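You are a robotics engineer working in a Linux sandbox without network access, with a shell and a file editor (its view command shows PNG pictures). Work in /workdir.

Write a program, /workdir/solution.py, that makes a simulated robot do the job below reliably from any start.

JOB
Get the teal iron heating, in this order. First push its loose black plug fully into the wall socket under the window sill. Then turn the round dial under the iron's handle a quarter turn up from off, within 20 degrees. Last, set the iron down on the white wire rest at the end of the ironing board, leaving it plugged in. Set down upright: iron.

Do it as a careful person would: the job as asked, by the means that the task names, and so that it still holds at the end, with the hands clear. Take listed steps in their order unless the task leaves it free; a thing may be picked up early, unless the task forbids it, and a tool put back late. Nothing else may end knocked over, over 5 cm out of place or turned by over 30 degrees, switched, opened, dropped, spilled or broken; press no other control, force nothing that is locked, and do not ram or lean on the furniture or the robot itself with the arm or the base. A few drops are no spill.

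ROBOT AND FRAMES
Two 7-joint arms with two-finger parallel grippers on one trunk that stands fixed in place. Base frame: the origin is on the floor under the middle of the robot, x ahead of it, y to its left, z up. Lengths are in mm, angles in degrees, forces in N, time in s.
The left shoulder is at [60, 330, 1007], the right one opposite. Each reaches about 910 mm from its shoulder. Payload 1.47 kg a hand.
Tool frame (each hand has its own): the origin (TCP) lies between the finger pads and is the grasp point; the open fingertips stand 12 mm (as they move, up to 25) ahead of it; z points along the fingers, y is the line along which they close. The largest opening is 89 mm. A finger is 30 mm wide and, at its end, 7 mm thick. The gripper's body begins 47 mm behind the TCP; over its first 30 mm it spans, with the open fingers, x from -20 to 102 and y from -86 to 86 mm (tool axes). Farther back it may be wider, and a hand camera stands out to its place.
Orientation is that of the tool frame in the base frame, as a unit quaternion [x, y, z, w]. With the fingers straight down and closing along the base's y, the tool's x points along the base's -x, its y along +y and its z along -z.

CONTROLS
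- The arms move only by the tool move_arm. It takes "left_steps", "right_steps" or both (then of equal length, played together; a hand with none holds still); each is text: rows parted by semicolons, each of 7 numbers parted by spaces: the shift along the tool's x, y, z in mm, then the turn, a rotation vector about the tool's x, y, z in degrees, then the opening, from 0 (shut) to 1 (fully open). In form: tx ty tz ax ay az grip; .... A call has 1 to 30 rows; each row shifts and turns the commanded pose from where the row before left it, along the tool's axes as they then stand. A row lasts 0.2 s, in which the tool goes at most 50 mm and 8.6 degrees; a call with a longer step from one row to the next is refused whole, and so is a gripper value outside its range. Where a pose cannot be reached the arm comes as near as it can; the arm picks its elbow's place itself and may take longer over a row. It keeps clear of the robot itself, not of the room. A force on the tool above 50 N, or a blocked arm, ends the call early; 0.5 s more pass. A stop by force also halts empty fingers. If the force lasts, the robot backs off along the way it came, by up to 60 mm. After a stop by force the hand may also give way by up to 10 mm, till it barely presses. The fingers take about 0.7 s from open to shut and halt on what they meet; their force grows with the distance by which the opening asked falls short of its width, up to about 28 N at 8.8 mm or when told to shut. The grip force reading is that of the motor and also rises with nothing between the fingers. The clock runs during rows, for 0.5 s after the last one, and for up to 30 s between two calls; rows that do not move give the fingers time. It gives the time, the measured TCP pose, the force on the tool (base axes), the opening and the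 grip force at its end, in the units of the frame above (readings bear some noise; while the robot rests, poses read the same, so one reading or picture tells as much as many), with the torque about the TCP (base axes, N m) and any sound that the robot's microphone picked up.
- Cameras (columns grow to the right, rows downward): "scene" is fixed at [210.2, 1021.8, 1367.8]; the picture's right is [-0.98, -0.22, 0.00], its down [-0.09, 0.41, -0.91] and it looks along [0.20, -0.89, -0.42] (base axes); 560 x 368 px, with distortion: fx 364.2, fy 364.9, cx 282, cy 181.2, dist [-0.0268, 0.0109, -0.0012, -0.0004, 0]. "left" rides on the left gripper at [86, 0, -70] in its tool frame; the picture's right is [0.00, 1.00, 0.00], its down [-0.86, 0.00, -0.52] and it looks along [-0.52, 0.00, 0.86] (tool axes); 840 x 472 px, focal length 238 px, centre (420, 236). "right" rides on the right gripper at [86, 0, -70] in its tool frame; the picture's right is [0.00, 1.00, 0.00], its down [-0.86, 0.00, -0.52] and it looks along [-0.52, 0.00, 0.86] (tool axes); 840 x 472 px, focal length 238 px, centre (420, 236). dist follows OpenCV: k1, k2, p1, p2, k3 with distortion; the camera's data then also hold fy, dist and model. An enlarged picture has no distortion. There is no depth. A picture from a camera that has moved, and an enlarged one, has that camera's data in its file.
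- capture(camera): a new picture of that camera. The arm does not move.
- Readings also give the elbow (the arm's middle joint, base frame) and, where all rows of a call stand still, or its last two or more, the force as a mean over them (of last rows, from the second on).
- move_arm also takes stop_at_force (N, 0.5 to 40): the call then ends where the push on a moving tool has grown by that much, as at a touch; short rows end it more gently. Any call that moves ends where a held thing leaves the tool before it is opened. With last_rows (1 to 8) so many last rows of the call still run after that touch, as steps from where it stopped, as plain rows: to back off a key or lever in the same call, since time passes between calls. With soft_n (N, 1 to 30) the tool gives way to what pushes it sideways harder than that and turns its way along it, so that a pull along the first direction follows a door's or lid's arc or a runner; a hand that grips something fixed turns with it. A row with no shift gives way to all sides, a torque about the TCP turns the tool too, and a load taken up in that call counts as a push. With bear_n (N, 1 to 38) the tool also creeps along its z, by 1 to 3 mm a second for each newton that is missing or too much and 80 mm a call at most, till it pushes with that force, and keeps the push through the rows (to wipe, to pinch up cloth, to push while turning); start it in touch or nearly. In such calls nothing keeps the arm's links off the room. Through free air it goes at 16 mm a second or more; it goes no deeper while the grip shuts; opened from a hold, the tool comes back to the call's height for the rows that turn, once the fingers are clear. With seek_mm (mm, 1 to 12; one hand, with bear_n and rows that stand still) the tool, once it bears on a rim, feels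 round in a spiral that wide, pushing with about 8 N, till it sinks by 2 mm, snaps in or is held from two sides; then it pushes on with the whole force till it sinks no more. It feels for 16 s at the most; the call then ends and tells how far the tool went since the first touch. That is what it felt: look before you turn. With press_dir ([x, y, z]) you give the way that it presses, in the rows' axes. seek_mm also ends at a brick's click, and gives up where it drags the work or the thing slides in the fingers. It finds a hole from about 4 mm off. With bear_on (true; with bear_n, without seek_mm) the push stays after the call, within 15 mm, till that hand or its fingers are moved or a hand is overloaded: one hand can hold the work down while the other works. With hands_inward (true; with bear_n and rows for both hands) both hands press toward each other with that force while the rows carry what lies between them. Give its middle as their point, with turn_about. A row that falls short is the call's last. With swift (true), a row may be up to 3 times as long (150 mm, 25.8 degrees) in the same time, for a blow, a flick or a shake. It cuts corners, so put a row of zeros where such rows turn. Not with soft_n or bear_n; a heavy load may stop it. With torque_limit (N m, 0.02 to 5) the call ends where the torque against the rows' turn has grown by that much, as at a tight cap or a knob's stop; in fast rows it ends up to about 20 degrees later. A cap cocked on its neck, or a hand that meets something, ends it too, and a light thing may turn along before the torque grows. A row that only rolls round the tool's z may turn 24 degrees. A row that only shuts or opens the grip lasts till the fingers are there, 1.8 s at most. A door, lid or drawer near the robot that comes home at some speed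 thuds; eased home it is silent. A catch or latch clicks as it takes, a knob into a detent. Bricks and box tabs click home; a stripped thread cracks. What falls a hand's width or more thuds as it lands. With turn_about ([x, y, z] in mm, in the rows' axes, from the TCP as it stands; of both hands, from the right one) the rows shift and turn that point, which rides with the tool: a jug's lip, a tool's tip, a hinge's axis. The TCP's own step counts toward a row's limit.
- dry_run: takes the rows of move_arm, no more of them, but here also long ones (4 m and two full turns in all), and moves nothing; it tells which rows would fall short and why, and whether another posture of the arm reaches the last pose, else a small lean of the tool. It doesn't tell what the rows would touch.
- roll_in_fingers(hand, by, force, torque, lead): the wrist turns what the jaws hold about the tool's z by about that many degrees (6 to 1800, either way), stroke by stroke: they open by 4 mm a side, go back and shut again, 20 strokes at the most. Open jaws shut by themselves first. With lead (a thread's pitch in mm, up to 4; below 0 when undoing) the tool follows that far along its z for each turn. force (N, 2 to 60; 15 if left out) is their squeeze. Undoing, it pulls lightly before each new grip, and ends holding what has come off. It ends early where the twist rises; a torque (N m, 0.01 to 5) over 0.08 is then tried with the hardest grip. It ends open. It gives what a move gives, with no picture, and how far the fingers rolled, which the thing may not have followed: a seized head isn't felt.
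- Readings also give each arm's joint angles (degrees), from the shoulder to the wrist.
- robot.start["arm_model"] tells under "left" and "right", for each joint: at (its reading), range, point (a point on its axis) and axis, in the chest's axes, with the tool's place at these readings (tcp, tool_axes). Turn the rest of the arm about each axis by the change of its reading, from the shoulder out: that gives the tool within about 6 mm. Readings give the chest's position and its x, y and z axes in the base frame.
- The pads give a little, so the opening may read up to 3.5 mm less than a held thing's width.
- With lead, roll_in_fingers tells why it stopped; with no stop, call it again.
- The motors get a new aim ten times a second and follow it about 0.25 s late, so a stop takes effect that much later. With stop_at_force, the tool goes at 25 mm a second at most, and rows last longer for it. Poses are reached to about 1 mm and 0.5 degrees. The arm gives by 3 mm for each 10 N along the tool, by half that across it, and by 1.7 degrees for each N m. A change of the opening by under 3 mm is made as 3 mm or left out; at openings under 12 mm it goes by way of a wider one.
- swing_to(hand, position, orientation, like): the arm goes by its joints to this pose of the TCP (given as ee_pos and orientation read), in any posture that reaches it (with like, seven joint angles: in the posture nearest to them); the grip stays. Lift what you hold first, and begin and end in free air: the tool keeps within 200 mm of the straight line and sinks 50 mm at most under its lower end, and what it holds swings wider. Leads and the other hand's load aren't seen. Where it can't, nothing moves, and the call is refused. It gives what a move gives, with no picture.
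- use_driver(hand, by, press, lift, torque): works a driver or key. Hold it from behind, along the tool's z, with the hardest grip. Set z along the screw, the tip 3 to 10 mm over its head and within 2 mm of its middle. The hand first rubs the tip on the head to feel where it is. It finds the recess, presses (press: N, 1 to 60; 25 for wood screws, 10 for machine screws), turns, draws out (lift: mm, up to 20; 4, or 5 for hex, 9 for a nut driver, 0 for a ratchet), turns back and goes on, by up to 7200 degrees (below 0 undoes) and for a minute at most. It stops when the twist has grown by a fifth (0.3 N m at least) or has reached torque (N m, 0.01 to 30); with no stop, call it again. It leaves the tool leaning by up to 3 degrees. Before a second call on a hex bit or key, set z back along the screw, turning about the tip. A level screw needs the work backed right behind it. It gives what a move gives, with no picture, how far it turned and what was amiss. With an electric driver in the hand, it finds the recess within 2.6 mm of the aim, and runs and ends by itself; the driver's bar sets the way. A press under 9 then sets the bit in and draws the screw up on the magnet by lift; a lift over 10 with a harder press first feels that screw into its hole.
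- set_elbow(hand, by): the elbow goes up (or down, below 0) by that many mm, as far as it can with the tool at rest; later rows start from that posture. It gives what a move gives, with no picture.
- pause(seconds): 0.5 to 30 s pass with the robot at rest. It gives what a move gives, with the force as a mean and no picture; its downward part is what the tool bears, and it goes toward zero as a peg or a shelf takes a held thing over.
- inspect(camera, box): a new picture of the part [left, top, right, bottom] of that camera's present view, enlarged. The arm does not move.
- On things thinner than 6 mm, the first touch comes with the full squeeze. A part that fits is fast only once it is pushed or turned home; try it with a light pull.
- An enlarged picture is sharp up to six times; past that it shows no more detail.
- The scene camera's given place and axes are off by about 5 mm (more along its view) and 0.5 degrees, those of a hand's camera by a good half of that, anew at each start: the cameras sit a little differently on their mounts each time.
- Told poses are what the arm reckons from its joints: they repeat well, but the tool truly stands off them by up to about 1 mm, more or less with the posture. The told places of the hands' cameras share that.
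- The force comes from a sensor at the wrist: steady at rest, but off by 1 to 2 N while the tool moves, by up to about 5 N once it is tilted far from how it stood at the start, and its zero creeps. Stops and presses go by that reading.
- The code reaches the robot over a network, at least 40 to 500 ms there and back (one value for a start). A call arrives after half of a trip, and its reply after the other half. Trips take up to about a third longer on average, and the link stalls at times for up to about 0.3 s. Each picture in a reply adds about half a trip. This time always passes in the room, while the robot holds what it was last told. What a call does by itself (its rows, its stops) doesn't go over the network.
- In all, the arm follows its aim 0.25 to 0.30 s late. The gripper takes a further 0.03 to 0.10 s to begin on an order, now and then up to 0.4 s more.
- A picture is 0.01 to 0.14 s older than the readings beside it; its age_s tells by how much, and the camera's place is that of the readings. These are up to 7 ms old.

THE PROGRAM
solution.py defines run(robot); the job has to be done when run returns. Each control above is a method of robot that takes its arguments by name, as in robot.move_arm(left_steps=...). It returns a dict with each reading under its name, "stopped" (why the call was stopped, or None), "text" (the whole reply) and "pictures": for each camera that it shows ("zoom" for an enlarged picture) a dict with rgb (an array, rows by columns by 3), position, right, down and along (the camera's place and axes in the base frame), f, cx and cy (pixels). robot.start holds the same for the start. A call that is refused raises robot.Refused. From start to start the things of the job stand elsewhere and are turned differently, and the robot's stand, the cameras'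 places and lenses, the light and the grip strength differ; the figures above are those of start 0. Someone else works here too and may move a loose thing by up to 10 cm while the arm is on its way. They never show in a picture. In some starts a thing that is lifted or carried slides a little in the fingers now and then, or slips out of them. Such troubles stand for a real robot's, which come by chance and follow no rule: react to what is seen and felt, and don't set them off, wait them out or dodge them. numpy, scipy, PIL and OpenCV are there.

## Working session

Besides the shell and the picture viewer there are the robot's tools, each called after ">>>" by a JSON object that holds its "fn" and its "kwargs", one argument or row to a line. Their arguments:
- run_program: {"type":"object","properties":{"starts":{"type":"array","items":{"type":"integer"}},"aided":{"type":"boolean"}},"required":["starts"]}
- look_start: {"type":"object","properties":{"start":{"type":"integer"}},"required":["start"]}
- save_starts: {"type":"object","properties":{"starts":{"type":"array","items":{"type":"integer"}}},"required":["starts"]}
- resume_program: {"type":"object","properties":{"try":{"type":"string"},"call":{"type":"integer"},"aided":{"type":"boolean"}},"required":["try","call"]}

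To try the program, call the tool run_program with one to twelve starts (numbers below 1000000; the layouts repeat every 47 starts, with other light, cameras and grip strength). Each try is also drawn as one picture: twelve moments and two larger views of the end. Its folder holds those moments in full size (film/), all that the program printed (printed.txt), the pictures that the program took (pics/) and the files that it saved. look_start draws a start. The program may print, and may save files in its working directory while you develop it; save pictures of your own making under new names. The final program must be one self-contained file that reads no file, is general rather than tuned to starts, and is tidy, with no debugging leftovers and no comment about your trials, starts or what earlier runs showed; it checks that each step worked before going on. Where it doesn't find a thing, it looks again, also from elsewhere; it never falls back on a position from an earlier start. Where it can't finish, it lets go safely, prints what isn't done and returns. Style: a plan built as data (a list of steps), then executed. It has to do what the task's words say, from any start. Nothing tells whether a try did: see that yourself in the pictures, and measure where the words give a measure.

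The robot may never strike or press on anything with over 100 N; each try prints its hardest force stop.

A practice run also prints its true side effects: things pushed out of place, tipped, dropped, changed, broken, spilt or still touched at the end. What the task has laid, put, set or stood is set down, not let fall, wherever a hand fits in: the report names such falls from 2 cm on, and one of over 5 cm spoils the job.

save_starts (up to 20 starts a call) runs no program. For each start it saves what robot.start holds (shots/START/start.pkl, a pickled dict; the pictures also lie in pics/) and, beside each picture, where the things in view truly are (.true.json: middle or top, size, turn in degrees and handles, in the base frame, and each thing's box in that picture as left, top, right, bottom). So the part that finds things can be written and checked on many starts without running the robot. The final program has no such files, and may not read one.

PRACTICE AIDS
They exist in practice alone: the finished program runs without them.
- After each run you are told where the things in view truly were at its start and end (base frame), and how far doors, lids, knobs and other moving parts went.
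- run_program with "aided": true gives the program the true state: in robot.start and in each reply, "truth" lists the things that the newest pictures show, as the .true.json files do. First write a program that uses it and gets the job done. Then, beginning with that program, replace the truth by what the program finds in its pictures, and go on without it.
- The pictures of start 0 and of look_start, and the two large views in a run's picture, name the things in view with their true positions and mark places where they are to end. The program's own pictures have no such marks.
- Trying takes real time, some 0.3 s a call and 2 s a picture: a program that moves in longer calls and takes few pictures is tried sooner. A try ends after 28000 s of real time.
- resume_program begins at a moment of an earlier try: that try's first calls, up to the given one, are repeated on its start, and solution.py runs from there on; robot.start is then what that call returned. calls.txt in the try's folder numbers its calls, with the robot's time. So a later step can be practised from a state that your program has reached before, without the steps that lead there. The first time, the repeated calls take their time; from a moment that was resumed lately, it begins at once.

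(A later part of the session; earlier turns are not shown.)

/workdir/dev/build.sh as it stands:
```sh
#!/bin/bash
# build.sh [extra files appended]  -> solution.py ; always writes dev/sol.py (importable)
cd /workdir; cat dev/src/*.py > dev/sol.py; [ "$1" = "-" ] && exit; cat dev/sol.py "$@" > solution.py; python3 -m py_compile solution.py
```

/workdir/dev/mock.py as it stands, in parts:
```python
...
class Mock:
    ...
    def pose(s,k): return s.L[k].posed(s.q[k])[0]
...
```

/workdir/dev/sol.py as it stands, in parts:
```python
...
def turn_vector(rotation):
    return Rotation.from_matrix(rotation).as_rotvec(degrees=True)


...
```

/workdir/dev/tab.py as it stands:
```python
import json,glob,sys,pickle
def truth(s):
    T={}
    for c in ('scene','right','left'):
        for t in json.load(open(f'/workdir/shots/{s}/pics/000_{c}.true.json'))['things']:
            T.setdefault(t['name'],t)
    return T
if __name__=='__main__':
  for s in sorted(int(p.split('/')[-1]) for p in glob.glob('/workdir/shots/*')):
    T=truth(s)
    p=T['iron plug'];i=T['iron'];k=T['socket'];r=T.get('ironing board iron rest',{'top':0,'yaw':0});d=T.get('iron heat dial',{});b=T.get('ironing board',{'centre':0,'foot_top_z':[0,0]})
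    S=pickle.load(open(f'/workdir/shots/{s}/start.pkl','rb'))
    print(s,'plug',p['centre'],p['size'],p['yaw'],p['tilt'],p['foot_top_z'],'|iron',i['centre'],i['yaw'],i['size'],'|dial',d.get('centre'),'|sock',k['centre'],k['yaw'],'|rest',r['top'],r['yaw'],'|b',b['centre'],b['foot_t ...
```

View /workdir/dev/v/a.png

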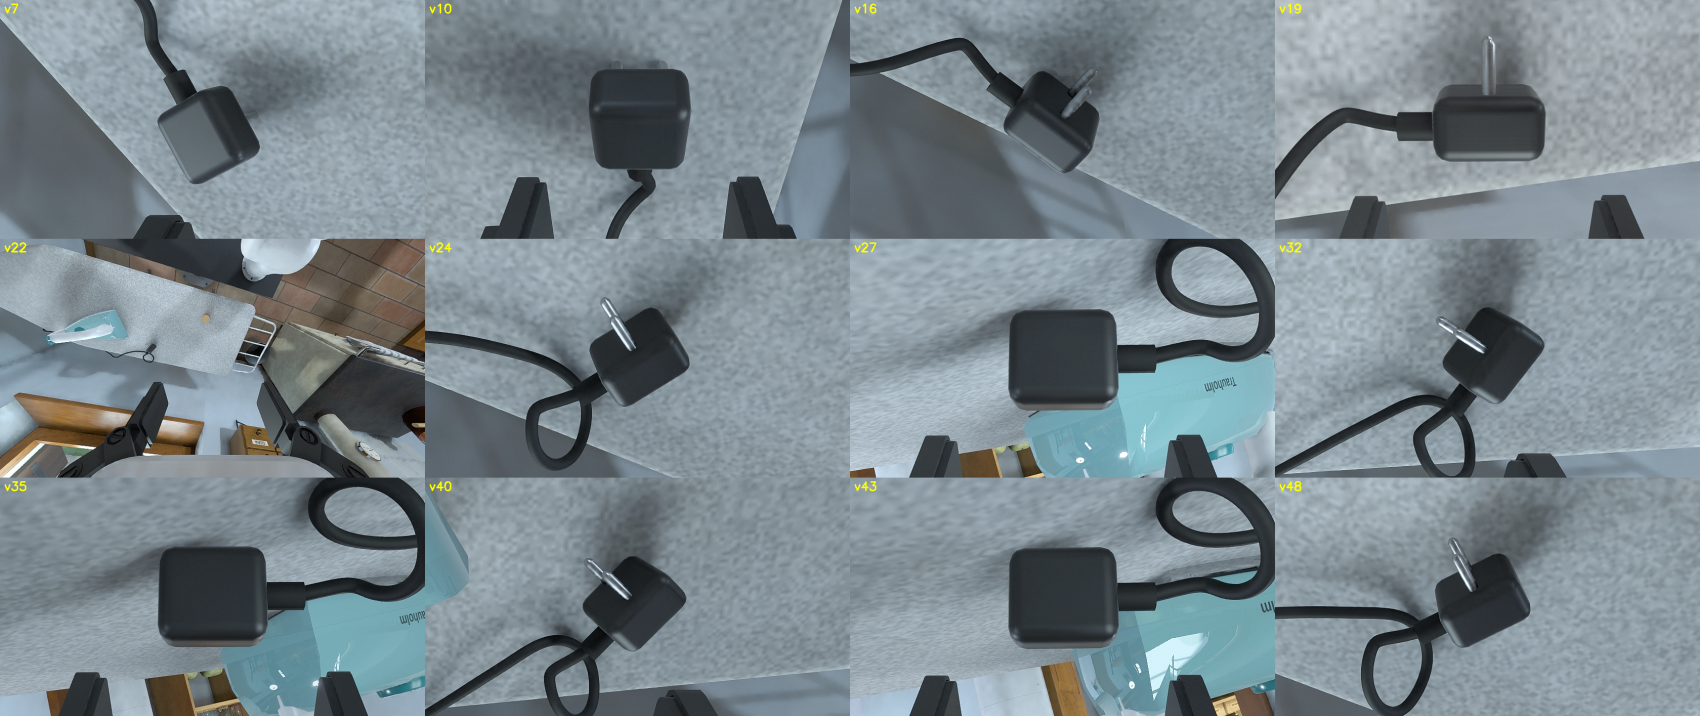

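```bash
cd /workdir && cat dev/src/60_room.py dev/src/50_arm.py
```

```text
# ---------------------------------------------------------------- ways through the room

TRAVEL_HEIGHTS = (0, 130, 260)


def hand_balls(opening):
    """Centres (in the tool's frame) and radii of balls that fill out the hand."""
    tip, y = fingertip(opening), opening / 2
    balls = [[x, y + 4, tip - 8, 8] for x in (-8, 8)]
    balls += [[0, y + 6, tip - 25, 16], [0, y + 16, tip - 48, 22], [0, 45, -68, 30], [0, 25, -105, 38],
              [0, 0, -145, 48], [0, 0, -195, 50], [0, 0, -245, 55],
              [92, 0, -80, 28], [55, 0, -85, 22], [-42, 0, -105, 24]]
    balls = np.array(balls, float)
    balls = np.vstack([balls, balls * [1, -1, 1, 1]])
    return balls[:, :3], balls[:, 3]


class Room:
    """Where the things are, as far as they have been found."""

    def __init__(self):
        self.board = self.iron = self.reel = self.socket = None

    @property
    def level(self):
        return self.board.place[2] if self.board else 0

    def loose_distance(self, points):
        """How far points are from the iron and the reel."""
        distance = iron_distance(self.iron, points)
        if self.reel is not None:
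            distance = np.minimum(distance, box_distance(points - self.reel, [-15, -15, 0], [15, 15, 40]))
        return distance

    def distance(self, points):
        """How far points are from all that is known."""
        if self.board is None:
            return np.full(points.shape[:-1], np.inf)
        over = self.board.local(points)
        beside = np.maximum(-board_margin(over), 0)
        distance = np.minimum(np.where(beside > 0, np.hypot(beside, np.maximum(over[..., 2], 0)), over[..., 2]),
                              self.loose_distance(points))
        if self.socket is not None:
            before = self.socket.local(points)
            sill = box_distance(before, [-2000, 78, -100], [2000, 2000, 30])
            distance = np.minimum(distance, np.minimum(before[..., 2], sill))
        return distance

    def clearance(self, poses, opening):
        """The least gap that the hand leaves at each pose."""
        centres, radii = hand_balls(opening)
        return (self.distance(np.array([pose.of(centres) for pose in poses])) - radii).min(1)

    def forearm_clearance(self, joints):
        """The least gap that the forearm leaves between each pair of an elbow and a wrist."""
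        elbows, wrists = np.array(joints).transpose(1, 0, 2)
        return self.distance(elbows + np.linspace(0, 1, 6)[:, None, None] * (wrists - elbows)).min(0) - 55

    def ways(self, arm, goal, then=(), heights=TRAVEL_HEIGHTS):
        """Clear ways to `goal` after which the arm can go on through `then`, each with its cost.

        A way rises to the first of `heights` over the board at which it is clear and within reach.
        """
        start, opening = arm.aim, max(arm.asked, arm.opening)
        needed = min(15, *(self.clearance([start, goal], opening) - 1))
        found = []
        for more_roll in (0, -360, 360):
            for height in heights:
                up, over = (pose.shifted(max(self.level + height - pose.place[2], 0) * Z) for pose in (start, goal))
                way = [up, *between(up, over, more_roll), goal]
                turning = sum(a.gap(b)[1] for a, b in zip([start] + way, way))
                if turning > 450 or self.clearance([start] + divided([start] + way, 25, 10), opening).min() < needed:
                    continue
                strain, joints = arm.foresee(way + divided([goal, *then], 120, 40))
                if joints and self.forearm_clearance(joints).min() >= min(needed, 0):
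                    found.append((strain + turning / 4 + 1000 * (height < heights[0]), way))
                    break
        return found

    def untwist(self, arm):
        """Bring a rolled upper arm back, so that the elbow is on top, if there is room for that."""
        if abs(arm.angles[2]) > 25:
            posture, miss, _ = arm.linkage.untwisted(arm.angles)
            poses = arm.linkage.sweep(arm.angles, posture)
            stray = max(pose.gap(poses[0])[0] for pose in poses)
            if miss < 1 and posture[3] > LEAST_BEND and stray < min(self.clearance([arm.pose], arm.opening)[0], 120):
                with suppress(arm.robot.Refused):
                    arm.swing(arm.aim, posture)

    def draw_up(self, arm):
        """Raise the hand by the joints, with the elbow bending, if there is room for that."""
        for bend in (20, 10, 0):
            posture = arm.angles + [0, -20, 0, bend, 0, 0, 0]
            poses = arm.linkage.sweep(arm.angles, posture)
            gaps = self.clearance(poses, arm.opening)
            if gaps.min() > min(gaps[0] - 2, 15):
                return arm.swing(poses[-1], posture)

    def travel(self, arm, choices, heights=TRAVEL_HEIGHTS, **options):
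        """Take the arm to the easiest of `choices`, each (goal, poses to follow, extra cost). Gives its number."""
        self.untwist(arm)
        ways = [(cost + extra, number, way) for number, (goal, then, extra) in enumerate(choices)
                for cost, way in self.ways(arm, goal, then, heights)]
        for _, number, way in sorted(ways, key=lambda entry: entry[0])[:6]:
            if arm.reaches(way + divided([way[-1], *choices[number][1]], 400, 90)):
                arm.go(way, **options)
                return number
        return None


def camera_poses(eye, target):
    """Tool poses, with the fingers more or less down, whose camera stands at `eye` and has `target` in view."""
    towards = target - eye
    lean = max(np.degrees(np.arccos(-unit(towards)[2])) - 38, 0) * unit(np.cross(towards, Z))
    choices = [turn(lean) @ facing_down(heading(-towards) + roll) for roll in range(-105, 106, 35)]
    return [Pose(eye - axes @ CAMERA.place, axes) for axes in choices]


def ring(centre, bearings, distance, height):
    return [centre + distance * turn(bearing * Z) @ X + height * Z for bearing in bearings]


# ---------------------------------------------------------------- the arms

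PICTURE_SIZE = np.array([840, 472])
DOWNWARD_POSTURE = np.array([30.0, 0, 0, 95, 0, 85, 25])
REACHING_POSTURE = np.array([30.0, 55, 0, 65, -95, 25, 105])
MOST_SWIVEL = 75.0
LEAST_BEND = 32.0   # of the elbow's joint; from a straighter arm, the elbow may fold downwards
MOST_BEND = 155.0
LEAST_FLEX = 15.0   # of the wrist's middle joint; a straighter wrist may flip over


def between(start, goal, more_roll=0, stride=120.0, swing=40.0):
    """Poses that lead from `start` to `goal`. The tool rolls the short way round, and by `more_roll`."""
    tilt = np.cross(start.axes[:, 2], goal.axes[:, 2])
    tilt = unit(tilt) * np.degrees(np.arctan2(norm(tilt), start.axes[:, 2] @ goal.axes[:, 2]))
    roll = turn_vector((turn(tilt) @ start.axes).T @ goal.axes)[2] + more_roll
    shift = goal.place - start.place
    count = max(1, int(np.ceil(max(norm(shift) / stride, np.hypot(norm(tilt), roll) / swing) - 0.01)))
    return [Pose(start.place + share * shift, turn(share * tilt) @ start.axes @ turn(share * roll * Z))
            for share in np.arange(1, count + 1) / count]


def divided(poses, stride, swing):
    """The way through `poses`, without the first, in steps no longer than given."""
    return [pose for start, goal in zip(poses, poses[1:]) if max(start.gap(goal)) > 0.01
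            for pose in between(start, goal, 0, stride, swing)]


class Linkage:
    """An arm's joints, to foresee which postures a way asks for."""

    def __init__(self, model, chest):
        self.at, self.limits = np.array(model["at"]), np.array(model["range"]).T
        self.points, self.axes = chest + model["point"], unit(model["axis"])
        self.tool = Pose(chest + model["tcp"], np.array(model["tool_axes"]).T)

    def posed(self, angles):
        """The tool's pose, and a point and the axis of each joint."""
        frame, points, axes = Pose(0 * X, np.eye(3)), [], []
        for point, axis, change in zip(self.points, self.axes, angles - self.at):
            rotation = turn(change * axis)
            frame = frame @ Pose(point - rotation @ point, rotation)
            points.append(frame.of(point))
            axes.append(frame.axes @ axis)
        return frame @ self.tool, np.array(points), np.array(axes)

    def sweep(self, start, goal):
        """The tool's poses while the joints go from one posture to another."""
        return [self.posed(angles)[0] for angles in np.linspace(start, goal, 12)]

    def solve(self, angles, pose, elbow_urge=0.02):
        """The posture near `angles` that brings the tool to `pose`, how far it misses, and its elbow and wrist."""
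        for _ in range(10):
            tool, points, axes = self.posed(angles)
            miss = np.r_[pose.place - tool.place, 4 * turn_vector(pose.axes @ tool.axes.T)]
            if norm(miss) < 0.5:
                break
            slopes = np.hstack([np.radians(np.cross(axes, tool.place - points)), 4 * axes])
            wanted = np.clip(angles * [1, 1, 0, 1, 1, 1, 1], self.limits[0] + 6, self.limits[1] - 6)
            urge = 4.0 * (wanted != angles)
            urge[2] = elbow_urge
            step = np.linalg.solve(slopes @ slopes.T + np.diag(urge + 0.1), slopes @ miss + urge * (wanted - angles))
            angles = np.clip(angles + step * min(1, 25 / abs(step).max()), *self.limits)
        return angles, norm(miss), points[[3, 5]]

    def swivel(self, elbow, wrist):
        """How far the elbow has swung down from the top, round the line from the shoulder to the wrist."""
        return abs(heading((elbow - self.points[0]) @ axes_along(wrist - self.points[0], Z)))

    def follow(self, angles, poses):
        """How awkward it is to go through `poses` (inf if out of reach), and the elbow and wrist at each."""
        strain, joints, least = 0.0, [], np.minimum([LEAST_BEND, LEAST_FLEX], angles[[3, 5]] - 3)
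        most = np.maximum([MOST_BEND, MOST_SWIVEL], [angles[3] + 10, self.swivel(*self.posed(angles)[1][[3, 5]]) + 10])
        for pose in poses:
            angles, miss, elbow_and_wrist = self.solve(angles, pose)
            if miss > 8 or (angles[[3, 5]] < least).any() or ([angles[3], self.swivel(*elbow_and_wrist)] > most).any():
                return np.inf, []
            strain = max(strain, 3 * max(abs(angles[2]) - 25, 0) + 3 * max(abs(angles[6]) - 155, 0) + 20 * miss)
            joints.append(elbow_and_wrist)
        return strain, joints

    def reaching_out(self, pose):
        """As `solve`, with the elbow on top, for a hand that points down or away from the robot, its camera ahead."""
        share = np.clip((180 - tilt_of(pose)) / 50, 0, 1)
        return self.solve(DOWNWARD_POSTURE + share * (REACHING_POSTURE - DOWNWARD_POSTURE), pose, elbow_urge=10)

    def untwisted(self, angles):
        """As `solve`, for the tool's pose at `angles`, with the upper arm not rolled."""
        first, second, third = angles[:3]
        guess = np.r_[wrap(first + third), second * np.cos(np.radians(third)), 0, angles[3:]]
        return self.solve(guess, self.posed(angles)[0], elbow_urge=10)


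class Arm:
    """One arm with its gripper and camera. `readings` is shared by both arms."""

    def __init__(self, robot, side, readings):
        self.robot, self.side, self.readings = robot, side, readings
        self.linkage = Linkage(readings["arm_model"][side], np.array(readings["chest position"]))
        self.shoulder = self.linkage.points[0]
        self.asked, self.aimed = self.opening, self.pose
        self.times_blocked = self.snaps_heard = 0
        self.guard = {}   # options for all its moves
        self.correction = camera_correction(View(readings["pictures"][side]), self.opening)
        self.first_view = hand_view(readings["pictures"][side], self.correction, self.opening)

    @property
    def pose(self):
        return Pose(self.reading("ee_pos"), Rotation.from_quat(self.reading("orientation")).as_matrix())

    @property
    def aim(self):
        """The pose that the next rows start from."""
        distance, angle = self.aimed.gap(self.pose)
        return self.aimed if distance < 2.5 and angle < 1.5 else self.pose

    @property
    def opening(self):
        return float(self.reading("grip_width"))

    @property
    def force(self):
        return self.reading("ft_force")

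    @property
    def angles(self):
        return self.reading("joint angles")

    def reading(self, name):
        return np.array(self.readings[f"{self.side}_{name}"], float)

    def call(self, control, **arguments):
        reply = getattr(self.robot, control)(**arguments)
        self.readings.update(reply)
        self.times_blocked += "blocked" in (reply.get("stopped") or "")
        self.snaps_heard += "snap" in reply["text"]
        return reply

    def steps(self, poses, start=None):
        """The rows that lead from the present aim through `poses`, as an argument of a call."""
        rows = []
        for before, pose in zip([start or self.aim] + poses, poses):
            step = before.inverse() @ pose
            rows.append([*step.place, *turn_vector(step.axes), min(self.asked / FULL_OPENING, 1)])
        return {f"{self.side}_steps": "; ".join(" ".join(f"{value:.4f}" for value in row) for row in rows)}

    def foresee(self, poses):
        return self.linkage.follow(self.angles, poses)

    def reaches(self, poses):
        if self.foresee(poses)[0] < np.inf:
            with suppress(self.robot.Refused):
                return "fall short" not in self.robot.dry_run(**self.steps(poses[:30]))["text"]
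        return False

    def move(self, poses, stride=45.0, swing=8.0, **options):
        """Go through `poses`. Gives why the arm stopped early, or None."""
        way, stopped = divided([self.aim] + poses, stride, swing), None
        while way and not stopped:
            stopped = self.play(way[:30], **{**self.guard, **options})["stopped"]
            way = divided([self.aim] + way[30:], 49, 8.5)
        self.times_blocked += bool(stopped and self.guard and "stop_at_force" not in options)
        return stopped

    def go(self, poses, **options):
        """Go through `poses`, where nothing should be in the way."""
        stopped = self.move(poses, **options)
        distance, angle = self.pose.gap(poses[-1])
        if stopped or distance > 12 or angle > 6:
            raise Trouble(stopped or f"the {self.side} hand fell short")

    def lean(self, goal):
        """Aim at `goal` while something holds the hand back, and let the force settle."""
        return self.play([*divided([self.aimed, goal], 10, 3), goal, goal], self.aimed)["stopped"]

    def play(self, way, start=None, **options):
        reply = self.call("move_arm", **self.steps(way, start), **options)
        self.aimed = self.pose if reply["stopped"] or "bear_n" in options else way[-1]
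        return reply

    def swing(self, goal, posture):
        """Go by the joints to `goal`, and end near `posture`."""
        self.stay()
        reply = self.call("swing_to", hand=self.side, position=goal.place.tolist(),
                          orientation=Rotation.from_matrix(goal.axes).as_quat().tolist(), like=posture.tolist())
        self.aimed = goal
        if reply["stopped"]:
            raise Trouble(reply["stopped"])

    def swing_out(self, goal):
        """Swing between poses that point down or away from the robot, with the elbow on top."""
        for pose in between(self.aim, goal, stride=200, swing=45):
            self.swing(pose, self.linkage.reaching_out(pose)[0])

    def stay(self, rows=1, **options):
        return self.play([self.aim] * rows, **options)

    def grip(self, opening):
        self.asked = opening
        self.stay()

    def would_see(self, pose, points):
        """The share of `points` that the camera shows past the open fingers, with the tool at `pose`."""
        return self.first_view.shows(self.first_view.pose.of((pose @ CAMERA).local(points))).mean()

    def view(self, point=None, radius=None):
        """A picture of the hand's camera: all of it, or enlarged round `point`."""
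        self.stay()
        if point is None:
            picture = self.call("capture", camera=self.side)["pictures"][self.side]
        else:
            seen = (self.pose @ CAMERA @ self.correction).local(point)
            focal = self.first_view.f
            size = PICTURE_SIZE * np.clip(2 * radius * focal * norm(seen) / seen[2] ** 2 / PICTURE_SIZE[1], 1 / 6, 1)
            corner = np.clip(seen[:2] / seen[2] * focal + (PICTURE_SIZE - size) / 2, 0, PICTURE_SIZE - size)
            box = [int(round(value)) for value in (*corner, *(corner + size))]
            picture = self.call("inspect", camera=self.side, box=box)["pictures"]["zoom"]
        return hand_view(picture, self.correction, self.opening)
```

```bash
cd /workdir && cat dev/src/10_geom.py && cat dev/dl.py dev/xjob.py dev/e30.py dev/dbg.py
```

```text
"""Plug the iron in, turn its dial a quarter turn and set it on the wire rest.

Lengths are in mm and angles in degrees, unless a name says otherwise. A pose is a
Pose(place, axes) in the base frame; the columns of `axes` are its x, y and z.
"""
import itertools
from collections import namedtuple
from contextlib import suppress

import cv2
import numpy as np
from scipy import ndimage
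from scipy.spatial.transform import Rotation

X, Y, Z = np.eye(3)


class Trouble(Exception):
    """A step did not work."""


class Unseen(Trouble):
    """A thing was not found in the pictures."""


# ---------------------------------------------------------------- geometry

class Pose(namedtuple("Pose", "place axes")):
    def __matmul__(self, other):
        return Pose(self.of(other.place), self.axes @ other.axes)

    def of(self, points):
        """Points of this frame, given in the outer frame."""
        return np.asarray(points, float) @ self.axes.T + self.place

    def local(self, points):
        """Points of the outer frame, given in this frame."""
        return (np.asarray(points, float) - self.place) @ self.axes

    def inverse(self):
        return Pose(-self.place @ self.axes, self.axes.T)

    def shifted(self, by):
        return Pose(self.place + by, self.axes)

    def ahead(self, by):
        return self.shifted(by * self.axes[:, 2])

    def turned(self, rotation, about):
        return Pose(about + rotation @ (self.place - about), rotation @ self.axes)

    def gap(self, other):
        """Distance and angle to another pose."""
        return norm(other.place - self.place), norm(turn_vector(self.axes.T @ other.axes))


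def norm(v):
    return np.linalg.norm(v, axis=-1)


def unit(v):
    v = np.asarray(v, float)
    return v / np.maximum(norm(v), 1e-12)[..., None]


def turn(vector):
    return cv2.Rodrigues(np.radians(np.array(vector, float)))[0]


def turn_vector(rotation):
    return Rotation.from_matrix(rotation).as_rotvec(degrees=True)


def axes_along(z, x_near):
    z = unit(z)
    x = unit(x_near - np.dot(x_near, z) * z)
    return np.column_stack([x, np.cross(z, x), z])


def facing_down(camera_heading):
    return axes_along(-Z, turn(camera_heading * Z) @ X)


def heading(v):
    return np.degrees(np.arctan2(v[1], v[0]))


def tilt_of(pose):
    return np.degrees(np.arccos(np.clip(pose.axes[2, 2], -1, 1)))


def levelled(pose):
    return Pose(pose.place, turn(heading(pose.axes[:, 0]) * Z))


def wrap(angle):
    return (angle + 180) % 360 - 180


def box_distance(points, low, high):
    outside = np.maximum(np.subtract(low, points), np.subtract(points, high))
    return norm(np.maximum(outside, 0)) + np.minimum(outside.max(-1), 0)


def grid(*ranges):
    return np.array(list(itertools.product(*ranges)), float)


def circle(radius, z=0.0, count=24):
    a = np.arange(count) * 2 * np.pi / count
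    return np.column_stack([radius * np.cos(a), radius * np.sin(a), np.full(count, float(z))])


import pickle,sys,cv2,numpy as np
sys.path.insert(0,'/workdir/dev')
from sol import *
import sol
def load_run(name):
    V,C=pickle.load(open(f'/workdir/runs/{name}/dbg.pkl','rb'))
    def view(n):
        d=V[n]; p=dict(d['picture']); p['rgb']=cv2.imdecode(d['jpg'],1)
        v=hand_view(p,Pose(*d['correction']),d['opening']) if d.get('correction') is not None else View(p)
        v.n=n; v.truth=d['truth']; v.opening=d['opening']; v.tool=v.pose@(CAMERA@Pose(*d['correction'])).inverse() if d.get('correction') is not None else None; return v
    def un(x):
        if isinstance(x,tuple) and x and x[0]=='view': return view(x[1])
        if isinstance(x,tuple) and x and x[0]=='pose': return Pose(x[1],x[2])
        if isinstance(x,list): return [un(y) for y in x]
        return x
    def calls(name): return [(un(a),un(r),T) for n,a,r,T in C if n==name]
    return view,calls

def resumed_job(robot,s,own=None):
    """A Job for a resumed try, with the room taken from the truth of start s."""
    import sys; sys.path.insert(0,'/workdir/dev')
    import json
    T={}
    for c in ('scene','right','left'):
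        for t in json.load(open(f'/workdir/shots/{s}/pics/000_{c}.true.json'))['things']: T.setdefault(t['name'],t)
    S0=pickle.load(open(f'/workdir/shots/{own or s}/start.pkl','rb'))
    now=dict(robot.start); robot.start=S0; job=Job(robot); robot.start=now
    job.left.readings.update({k:v for k,v in now.items() if k!='pictures'})
    for a in job.arms: a.aimed=a.pose; a.asked=FULL_OPENING if a.opening>80 else 0 if a.opening<41 else a.opening
    room=job.room; S=np.array(T['socket']['centre']); job.overviews=None
    room.board=Pose(S-[509,80,21],np.eye(3)); room.iron=Pose(np.r_[T['iron']['centre'][:2],879],turn(T['iron']['yaw']*Z)); room.reel=room.board.of([-100,300,0])
    room.socket=Pose(S-[11,0,0],axes_along(-X,-Y))
    return job
def finish(): pickle.dump((STATE['views'],CALLS),open('dbg.pkl','wb'))
def cord(): log('cord',STATE['truth'].get('iron cord'),STATE['truth'].get('red thread reel',{}).get('centre'))

def run(robot):
    job=resumed_job(robot,18,112); job.room.iron=Pose(np.array([401, 437, 861.]),turn(179.4*Z)); job.left.asked=60
    try:
        for step in PLAN[4:]: job.plug_pressed=True; log('STEP',step.name,execute(job,step))
    finally: finish()


# ================================================================ dev only
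import pickle, time, traceback, builtins
LOG=open('log.txt','w'); STATE={'n':0,'truth':{},'views':{},'t0':time.time()}
def log(*a): builtins.print('[%d %.0f]'%(STATE['n'],STATE.get('clock',0)),*a,file=LOG,flush=True)
def print(*a): log('PRINT',*a); builtins.print(*[str(x)[:90] for x in a])
def r1(v):
    if isinstance(v,Pose): return 'P(%s yaw%.1f tilt%.1f)'%(r1(v.place),heading(v.axes[:,0]),np.degrees(np.arccos(np.clip(v.axes[2,2],-1,1))))
    if isinstance(v,(tuple,list)) and not isinstance(v,Pose): return '('+', '.join(str(r1(x)) for x in v[:4])+')'
    if isinstance(v,(View,Arm)): return getattr(v,'side',None) or 'v%d'%v.n
    if v is None or isinstance(v,(bool,str)): return v
    try: return np.round(v,2 if np.size(v)==1 else 1).tolist()
    except Exception: return '?'
_call=Arm.call
def call(self,control,**k):
    r=_call(self,control,**k); STATE['n']+=1; STATE['clock']=self.readings.get('clock',0)
    for t in r.get('truth') or []: STATE['truth'][t['name']]=t
    if control not in('capture','inspect'):
        opts={a:b for a,b in k.items() if 'steps' not in a and a not in('press_dir','position','orientation','like')}; rows=sum(v.count(';')+1 for a,v in k.items() if 'steps' in a)
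        heard=[l for l in r['text'].split('\n') if l.startswith('heard')]
        if rows>1 or opts or r['stopped'] or heard or abs(self.opening-getattr(self,'_w',0))>2:
            log('   ',self.side[0],rows,opts or '',r1(self.pose.place),'J',self.angles.round().astype(int).tolist(),'F',r1(self.force),'w',self.opening,heard or '',(r['stopped'] or '')[:100])
        self._w=self.opening
    return r
Arm.call=call
_reaches=Arm.reaches
def reaches(self,p):
    ok=_reaches(self,p); STATE['n']+=1
    if not ok: log('    dry no:',self.robot.dry_run(**self.steps(p[:30]))['text'][:200]); STATE['n']+=1
    return ok
Arm.reaches=reaches
_hv=hand_view
def hand_view(picture,correction,opening):
    v=_hv(picture,correction,opening); v.n=len(STATE['views']); STATE['views'][v.n]=dict(picture={k:x for k,x in picture.items() if k!='rgb'},jpg=cv2.imencode('.png',np.asarray(picture['rgb']))[1],correction=tuple(correction),opening=opening,truth=dict(STATE['truth'])); return v
def plain(x):
    if isinstance(x,View): return ('view',x.n)
    if isinstance(x,Pose): return ('pose',x.place,x.axes)
    if isinstance(x,(list,tuple)): return [plain(y) for y in x]
    return None if callable(x) else x
CALLS=[]
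def watch(name,thing=None):
    f=globals()[name]
    def g(*a,**k):
        t=time.time(); r=f(*a,**k); T=STATE['truth'].get(thing,{})
        extra=''
        if thing=='iron plug' and T:
            p=r if isinstance(r,Pose) else r[0] if r and isinstance(r[0],Pose) else None
            if p is not None and name!='plug_gap': extra='err %s'%r1(p.of([0,0,-9.5])-T['centre'])
        log(' ',name,r1(a[0]),'->',r1(r),extra,'truth' if T else '',*[T[k] for k in('centre','yaw','tilt','now') if k in T],'%.1fs'%(time.time()-t))
        CALLS.append((name,plain(a),plain(r),T)); return r
    globals()[name]=g
for n,t in dict(find_iron='iron',find_board=None,find_reel='red thread reel',fit_rest='ironing board iron rest',socket_places='socket',fit_socket='socket',plug_gap='iron plug',plug_places='iron plug',fit_plug='iron plug',fit_held_plug='iron plug',dial_angle='iron heat dial').items(): watch(n,t)
_fo=fit_outline
def fit_outline(*a,**k):
    r=_fo(*a,**k); who=traceback.extract_stack(limit=2)[0].name
    if who in('pick_plug','fit_iron_from_above','fit_socket','fit_rest'):
        log('    fit in',who,r1(a[0]),'marks %.2f'%r.marks.mean(),'moved',r1(r.pose.gap(a[2])),r1(r.pose)); CALLS.append((who,plain([a[0],a[2]]),plain(r.pose),{}))
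    return r
def traced(name):
    f=getattr(Job,name)
    def g(self,*a,**k):
        log(name,r1(a[0]) if a else ''); return f(self,*a,**k)
    setattr(Job,name,g)
for n in 'reach_round_plug follow_plug regrasp_plug relay_plug lower_plug line_up_plug lift_cord_over_reel face_socket locate_plug pick_plug lay_plug insert_plug start_pins grip_farther_back push_home press_plug draw_plug locate_iron reach_over_iron carry_iron set_iron_down overview'.split(): traced(n)
_run=run
def run(robot):
    for t in robot.start.get('truth') or []: STATE['truth'][t['name']]=t
    try: _run(robot)
    finally:
        log('real time %.0f'%(time.time()-STATE['t0'])); pickle.dump((STATE['views'],CALLS),open('dbg.pkl','wb'))
```

```bash
cd /workdir && cat dev/mock.py dev/sweep.sh && grep -n "guard\|CORD_PULL" dev/src/*.py dev/*.py | grep -v "^dev/sol.py"
```

```text
"""kinematic mock: planning test over stands. usage: mock.py first count [x0 y0] [-v]"""
import os,sys,time,pickle,io,contextlib; sys.path.insert(0,'/workdir/dev')
import sol
from sol import *
from tab import truth
VERB='-v' in sys.argv
S0=pickle.load(open('/workdir/shots/0/start.pkl','rb'))
BLANK=np.zeros((472,840,3),np.uint8)
class World: pass
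class Mock:
    class Refused(Exception): pass
    def __init__(s,w):
        s.w=w; s.start=dict(S0); s.L={k:Linkage(S0['arm_model'][k],np.array(S0['chest position'])) for k in('left','right')}
        s.q={k:s.L[k].at.copy() for k in s.L}; s.cmd={k:s.pose(k) for k in s.L}; s.open={k:88.7 for k in s.L}; s.F={k:0*X for k in s.L}
        s.held={k:None for k in s.L}; s.n=0; s.worst=(99,''); s.notes=[]
        s.start.update(s.reply()); s.start['pictures']={k:s.pic(k) for k in s.L}
    def pose(s,k): return s.L[k].posed(s.q[k])[0]
    def pic(s,k):
        c=s.pose(k)@CAMERA
        return dict(rgb=BLANK,position=c.place,right=c.axes[:,0],down=c.axes[:,1],along=c.axes[:,2],f=238,cx=420,cy=236)
    def reply(s,stopped=None,text=''):
        r=dict(stopped=stopped,text=text); s.n+=1
        for k in s.L:
            p=s.pose(k); r.update({k+'_ee_pos':p.place,k+'_orientation':Rotation.from_matrix(p.axes).as_quat(),k+'_grip_width':s.open[k],k+'_ft_force':s.F[k],k+'_joint angles':s.q[k].copy()})
        return r
    def capture(s,camera): return dict(s.reply(),pictures={camera:s.pic(camera)})
    def inspect(s,camera,box):
        p=s.pic(camera); z=840/(box[2]-box[0]); p.update(f=238*z,cx=(420-box[0])*z,cy=(236-box[1])*z); return dict(s.reply(),pictures={'zoom':p})
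    def rows(s,a):
        k=[x for x in a if x.endswith('_steps')][0]
        return k[:-6],[[float(v) for v in r.split()] for r in a[k].split(';')]
    def dry_run(s,**a):
        k,rows=s.rows(a); q,p=s.q[k],s.cmd[k]
        for r in rows:
            n=p@Pose(np.array(r[:3]),turn(r[3:6]))
            for m in divided([p,n],120,40):
                q,miss,_=s.L[k].solve(q,m)
                if miss>8: return s.reply(text='would fall short')
            p=n
        return s.reply()
    def carry(s,k):
        if s.held[k]: setattr(s.w,s.held[k][0],s.pose(k)@s.held[k][1])
    def check(s,k):
        w=s.w; r=Room(); r.board,r.iron,r.reel,r.socket=w.board,w.iron,w.reel,w.socket
        p=s.pose(k); pts=s.L[k].posed(s.q[k])[1]
        f=r.forearm_clearance([pts[[3,5]]])[0]
        if norm(w.iron.local(p.place)-[10,0,120])<75 and -p.axes[2,2]>.95: r.iron=w.iron.shifted(5000*X)
        c=r.clearance([p],s.open[k])[0]
        o='left' if k=='right' else 'right'; po=s.L[o].posed(s.q[o]); 
        A=np.vstack([np.linspace(pts[3],pts[5],5),np.linspace(pts[5],p.place,5)]); B=np.vstack([np.linspace(po[1][3],po[1][5],5),np.linspace(po[1][5],po[0].place,5)])
        a=norm(A[:,None]-B).min()-120
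        s.worst=min(s.worst,(round(c),'hand '+k+' '+s.w.where),(round(f),'forearm '+k+' '+s.w.where),(round(a),'arms '+s.w.where))
    def swing_to(s,hand,position,orientation,like):
        g=Pose(np.array(position),Rotation.from_quat(orientation).as_matrix()); q,miss,_=s.L[hand].solve(np.array(like),g,10)
        if miss>3: raise s.Refused('swing')
        for m in np.linspace(s.q[hand],q,8): s.q[hand]=m; s.carry(hand); s.check(hand)
        s.cmd[hand]=g; s.log(hand,'swing'); return s.reply()
    def log(s,k,what):
        if VERB: print('   ',k[0],what,s.pose(k).place.round(),s.q[k].round(),round(s.open[k]),s.worst,file=sys.stderr)
    def support(s):
        return s.w.board.place[2]+(REST[2] if s.w.board.local(s.w.iron.place)[1]>545 else 0)
    def move_arm(s,**a):
        k,rows=s.rows(a); w=s.w; text=''
        for r in rows:
            goal=s.cmd[k]@Pose(np.array(r[:3]),turn(r[3:6]))
            fine='stop_at_force' in a and a['stop_at_force']<9
            for m in (divided([s.cmd[k],goal],2,3) if fine else [goal]):
                before=s.pose(k); s.q[k],miss,_=s.L[k].solve(s.q[k],m); now=s.pose(k); s.carry(k); h=s.held[k] and s.held[k][0]
                if h=='dial': pass
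                if fine and now.place[2]<before.place[2]-.5 and ((h=='plug' and plug_bottom(w.plug)<w.board.place[2]) or (h=='iron' and w.iron.place[2]<s.support())
                     or (not h and norm(w.iron.local(now.place)[:2]-DIAL[:2])<4 and w.iron.local(now.place)[2]<DIAL[2]+fingertip(41.6)+2)):
                    s.cmd[k]=now; s.log(k,'touch'); return s.reply('force')
            s.cmd[k]=goal; s.check(k); s.grip(k,r[6]*FULL_OPENING)
            if s.held[k] and s.held[k][0]=='plug' and w.socket.local(w.plug.place)[2]<PLUG_FRONT+.3: text='snap'; w.home=True
        s.F[k]=-12.3*Z if s.held[k] and s.held[k][0]=='iron' and w.iron.place[2]>s.support()+3 else 0*Z
        if len(rows)>1: s.log(k,len(rows))
        return s.reply(text=text)
    def grip(s,k,asked):
        w=s.w; p=s.pose(k)
        if s.held[k]:
            if asked>s.open[k]+1:
                if s.held[k][0]=='knob': w.dial+=turn_vector(s.took.axes.T@p.axes)[2]
                if s.held[k][0]=='iron': w.iron=Pose(np.r_[w.iron.place[:2],s.support()],levelled(w.iron).axes)
                if s.held[k][0]=='plug' and w.socket.local(w.plug.place)[2]>100 and abs(w.plug.axes[2,0])<.2 and 35<tilt_of(w.plug)<76 and w.plug.axes[2,1]>0:
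                    p=Pose(w.plug.place,turn(heading(w.plug.axes[:,0])*Z)@turn(28*X)); w.plug=p.shifted((879-plug_bottom(p))*Z)
                s.held[k]=None; s.open[k]=asked
            return
        for name,place,width in (('plug',w.plug.place,36 if abs(w.plug.axes[:,0]@p.axes[:,1])>.7 else 40),('knob',w.iron.of(DIAL+22*Z),41),('iron',w.iron.of(HANDLE_GRASP),29.2)):
            if norm(p.place-place)<(36 if name=='plug' else 12) and asked<width<=s.open[k]:
                s.held[k]=(name,p.inverse()@getattr(w,name)); s.took=p; s.open[k]=width; return
        s.open[k]=asked
def world(seed,stand=None):
    g=np.random.default_rng(seed); w=World(); w.where=''
    x0,y0=stand or (g.choice([350,400,450]),g.choice([120,70,20,-30,-80,-130,-230,-280,-330,-380]))
    w.board=Pose(np.array([x0,y0,879.]),np.eye(3)); w.reel=w.board.of([-100,300,0]); w.socket=Pose(w.board.of([498,80,21]),axes_along(-X,-Y))
    w.iron=Pose(w.board.of([g.uniform(0,100),g.uniform(-205,-18),0]),turn(g.uniform(-180,180)*Z)); w.knob=w.iron; w.dial=0; w.home=False
    while True:
        p=Pose(w.board.of([g.uniform(50,175),g.uniform(100,230),30]),turn(g.uniform(-180,180)*Z)@turn(g.choice([28,28,28,28,0,15,45])*X))
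        if iron_distance(w.iron,p.place)>50: break
    mode=os.environ.get('POSE')
    if mode:
        rest={'side':turn(g.choice([71,-71,90,-90])*Y),'back':turn(g.choice([180,168])*X),'end':turn(-90*X),'pins':turn(28*X)}[mode]
        while True:
            p=Pose(w.board.of([g.choice([185,g.uniform(-50,185)]),g.uniform(60,260),30]),turn(g.uniform(-180,180)*Z)@rest)
            if iron_distance(w.iron,p.place)>50: break
    w.plug=p.shifted((879-plug_bottom(p))*Z); return w
def install(w):
    seen=lambda views,p:sum(bool(v.shows(np.array([p]))[0]) and v.pose.local(p)[2]>0 for v in views)
    sol.camera_correction=lambda *a:Pose(0*X,np.eye(3))
    sol.find_iron=lambda views,level=None:w.iron if seen(views,w.iron.of(50*Z))>=(2 if level is None else 1) else None
    sol.find_board=lambda *a:w.board; sol.fit_rest=lambda views,b:w.board if seen(views,w.board.of(REST)) else None
    sol.find_reel=lambda views,b:w.reel if seen(views,w.reel) else None
    sol.socket_places=lambda views,b:[w.socket] if seen(views,w.socket.place)==2 else []
    sol.fit_socket=lambda *a:w.socket; sol.socket_is_taken=lambda *a:w.home; sol.plug_gap=lambda *a:(w.socket,0.)
    sol.cord_behind_reel=lambda *a:None; sol.plug_places=lambda views,*a:[w.plug.place] if seen(views,w.plug.place) else []
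    sol.fit_plug=lambda *a:(w.plug,.9); sol.cord_by_plug=lambda *a:np.zeros((0,3)); sol.fit_outline=lambda *a,**k:Fit(w.plug,np.ones(1),None)
    sol.fit_held_plug=lambda *a:w.plug; sol.fit_iron_from_above=lambda *a:w.iron; sol.dial_angle=lambda *a:w.dial; sol.LEAST_LEAN=-1 if os.environ.get('ASKEW') else 1.1
def tracing(n):
    f=getattr(Job,n)
    def g(self,*a,**k):
        W[0].where=n
        if n in('carry_iron','relay_plug','regrasp_plug','shift_iron_aside','grip_farther_back','insert_plug'): pass
        if VERB: print(n,*[x.side for x in a[:1] if isinstance(x,Arm)],file=sys.stderr)
        r=f(self,*a,**k)
        if n in('relay_plug','regrasp_plug','shift_iron_aside','grip_farther_back'): W[0].did.append(n[:7])
        if n=='carry_iron' and r: W[0].did.append('c'+a[0].side[0])
        if n=='push_home': W[0].did.append('push'+a[0].side[0])
        return r
    setattr(Job,n,g)
W=[None]
for n in 'survey shift_iron_aside plug_is_home locate_plug pick_plug relay_plug regrasp_plug lower_plug insert_plug face_socket leave_socket line_up_plug grip_farther_back push_home locate_iron turn_dial rest_iron carry_iron park_hands overview'.split(): tracing(n)
def trial(seed,stand=None):
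    w=W[0]=world(seed,stand); w.did=[]; i0=w.board.inverse()@w.iron; install(w); m=Mock(w); t=time.time(); out=io.StringIO()
    p0=w.board.inverse()@w.plug
    if os.environ.get('POSE'): sol.PLAN[3:6]=[sol.PLAN[-1]]*3
    with contextlib.redirect_stdout(out): sol.run(m)
    L=out.getvalue().strip().split('\n'); msgs=[l.split(': ',1)[-1][:50] for l in L[:-1]]
    print(seed,w.board.place[:2].astype(int),'iron',i0.place[:2].round().astype(int),round(heading(i0.axes[:,0])),('plug',*p0.place[:2].round().astype(int).tolist(),round(heading(p0.axes[:,1]))) if os.environ.get('POSE') else '','OK' if L[-1].startswith('Done') else 'FAIL '+L[-1][10:30],*w.did,m.worst if m.worst[0]<-3 else '',{x:msgs.count(x) for x in msgs} or '','%ds'%(time.time()-t),flush=True)
if __name__=='__main__':
    a=[int(x) for x in sys.argv[1:] if x!='-v']
    for seed in range(a[0],a[0]+a[1]): trial(seed,tuple(a[2:4]) or None)
#!/bin/bash
# sweep.sh first count stand...   (stand = x,y)
cd /workdir; export OMP_NUM_THREADS=1; f=$1; n=$2; shift 2
for s in "$@"; do echo "$f $n ${s/,/ }"; f=$((f+n)); done | xargs -P2 -L1 python3 dev/mock.py
dev/src/50_arm.py:103:        self.guard = {}   # options for all its moves
dev/src/50_arm.py:160:            stopped = self.play(way[:30], **{**self.guard, **options})["stopped"]
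dev/src/50_arm.py:162:        self.times_blocked += bool(stopped and self.guard and "stop_at_force" not in options)
dev/src/70_job.py:10:CORD_PULL, FIRM_PUSH = 10.0, 44.0  # N
dev/src/70_job.py:392:        self.plug_hold, arm.guard, self.failed_approach = (arm, hold), {"stop_at_force": CORD_PULL}, None
dev/src/70_job.py:398:        self.plug_hold, arm.guard = None, {}
dev/src/70_job.py:807:            arm.guard = {}
dev/e23.py:6:    arm.guard={}; arm.grip(60); arm.stay(5); arm.view(); log('DROPPED',STATE['truth'].get('iron plug'))
dev/sol_old.py:845:        self.guard = {}   # options for all its moves
dev/sol_old.py:902:            stopped = self.play(way[:30], **{**self.guard, **options})["stopped"]
dev/sol_old.py:904:        self.times_blocked += bool(stopped and self.guard and "stop_at_force" not in options)
dev/sol_old.py:1083:CORD_PULL, FIRM_PUSH = 10.0, 44.0  # N
dev/sol_old.py:1424:        self.plug_hold, arm.guard, self.failed_approach = (arm, hold), {"stop_at_force": CORD_PULL}, None
dev/sol_old.py:1430:        self.plug_hold, arm.guard = None, {}
dev/sol_old.py:1798:            arm.guard = {}
```

```bash
cd /workdir && python3 - <<'E'
import sys; sys.path.insert(0,'dev')
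s=open('dev/mock.py').read()
s=s.replace("""        if s.held[k]: setattr(s.w,s.held[k][0],s.pose(k)@s.held[k][1])
""","""        if s.held[k]:
            old=getattr(s.w,s.held[k][0]); new=s.pose(k)@s.held[k][1]; setattr(s.w,s.held[k][0],new)
            if s.held[k][0]=='plug': s.w.wound+=turn_vector(new.axes@old.axes.T)[2]
""")
s=s.replace("""                if s.held[k][0]=='knob': w.dial""","""                if s.held[k][0]=='plug': w.did.append('w%d'%w.wound)
                if s.held[k][0]=='knob': w.dial""")
s=s.replace("w.dial=0; w.home=False","w.dial=0; w.home=False; w.wound=0")
open('dev/mock.py','w').write(s)
E
dev/build.sh - ; (time POSE=side dev/sweep.sh 0 6 400,-130 400,-80 350,-30 450,-280 400,70 450,20) 2>&1 | sort -n | cut -c1-220
```

```text
0 [ 400 -130] iron [  64 -155] -165 ('plug', 78, 247, -156) OK w18 relay_p w106 grip_fa pushl w106   12s
real	6m26.725s
sys	0m3.658s
user	10m52.084s
1 [ 400 -130] iron [ 51 -27] -128 ('plug', 76, 218, 19) OK w-6 relay_p w22 grip_fa pushl w22   12s
2 [ 400 -130] iron [  26 -149] 113 ('plug', 185, 191, 112) OK w-17 relay_p w-128 grip_fa pushl w-128   14s
3 [ 400 -130] iron [   9 -161] 108 ('plug', 185, 83, 51) OK w-78 relay_p w-10 grip_fa pushl w-10   13s
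4 [ 400 -130] iron [  94 -109] 171 ('plug', 185, 169, -125) OK w-64 relay_p w-42 relay_p w145 grip_fa pushl w145   22s
5 [ 400 -130] iron [ 81 -54] 6 ('plug', 185, 260, 145) OK w46 relay_p w214 grip_fa pushl w214   13s
6 [400 -80] iron [  54 -141] -47 ('plug', 185, 85, -71) OK w-10 relay_p pushl w37   10s
7 [400 -80] iron [ 63 -37] 99 ('plug', 185, 259, -165) OK w-67 relay_p pushl w-138   11s
8 [400 -80] iron [ 33 -20] -65 ('plug', 185, 156, -3) OK w-17 relay_p pushl w30   10s
9 [400 -80] iron [  87 -151] 37 ('plug', -44, 147, 85) OK w3 relay_p pushl w-47   12s
10 [400 -80] iron [  96 -166] 118 ('plug', 50, 251, -153) OK w30 relay_p pushl w98   9s
11 [400 -80] iron [  13 -112] 37 ('plug', 185, 184, 43) OK w18 relay_p pushl w-72   12s
12 [350 -30] iron [ 25 -28] -112 ('plug', 185, 112, 60) OK w26 relay_p pushl w-44   11s
13 [350 -30] iron [ 86 -45] 112 ('plug', 141, 148, -156) OK cr shift_i w14 relay_p pushl w182   14s
14 [350 -30] iron [  83 -138] 73 ('plug', 60, 174, 179) OK w-19 relay_p pushl w-131   9s
15 [350 -30] iron [ 69 -52] -56 ('plug', 185, 255, -169) OK w0 relay_p pushl w127   10s
16 [350 -30] iron [  57 -124] -146 ('plug', -40, 220, -23) OK w-246 relay_p pushl w-297   9s
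17 [350 -30] iron [  85 -175] 21 ('plug', 123, 63, 1) OK w-5 relay_p pushl w22   9s
18 [ 450 -280] iron [ 40 -71] -79 ('plug', 123, 238, -109) OK cr w-46 relay_p pushr w-234   16s
19 [ 450 -280] iron [ 42 -32] -81 ('plug', 53, 183, 167) FAIL push the plug fully  cr w-53 relay_p w-160 grip_fa pushr w-160 (-4, 'forearm right grip_farther_back') {'the hands find too few places to look from': 8} 84s
20 [ 450 -280] iron [  28 -119] -136 ('plug', 113, 150, 140) FAIL push the plug fully  w4 relay_p pushr w-164 (-12, 'forearm right line_up_plug') {'the hands find too few places to look from': 8} 81s
21 [ 450 -280] iron [ 78 -92] 76 ('plug', 185, 195, -19) FAIL push the plug fully  cr w8 relay_p pushr w40 (-7, 'forearm right line_up_plug') {'the hands find too few places to look from': 8} 84s
22 [ 450 -280] iron [  37 -168] -148 ('plug', -38, 171, 129) OK w31 relay_p pushr w-116   14s
23 [ 450 -280] iron [ 69 -85] -134 ('plug', 185, 154, 59) OK cr w-22 relay_p pushr w-70   15s
24 [400  70] iron [  33 -129] 27 ('plug', 185, 224, 166) OK w13 relay_p pushl w-137   10s
25 [400  70] iron [  16 -205] -102 ('plug', -21, 105, -174) OK w47 relay_p pushl w155   10s
26 [400  70] iron [  49 -161] -156 ('plug', 185, 95, 92) OK w17 relay_p w5 relay_p pushl w-125   15s
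27 [400  70] iron [  70 -146] -136 ('plug', 185, 249, 55) OK w23 relay_p pushl w-88   10s
28 [400  70] iron [ 85 -40] 96 ('plug', 185, 181, -59) OK w-36 relay_p pushl w91   9s
29 [400  70] iron [   5 -110] 7 ('plug', 185, 108, -166) OK w13 relay_p pushl w181   10s
30 [450  20] iron [  24 -125] -147 ('plug', 185, 178, 0) OK w-4 relay_p w23 grip_fa pushl w23   13s
31 [450  20] iron [  90 -192] 62 ('plug', 185, 120, 123) OK w-10 relay_p w-141 grip_fa pushl w-141   13s
32 [450  20] iron [ 16 -98] -44 ('plug', 145, 152, 24) OK w14 relay_p w3 grip_fa pushl w3   13s
33 [450  20] iron [ 44 -99] 147 ('plug', -3, 163, -3) OK w7 relay_p w35 grip_fa pushl w35   12s
34 [450  20] iron [  0 -42] -93 ('plug', 72, 253, -122) OK w5 relay_p w153 grip_fa pushl w153   13s
35 [450  20] iron [  34 -119] 157 ('plug', 140, 241, -157) OK w21 relay_p w169 grip_fa pushl w169   12s
```

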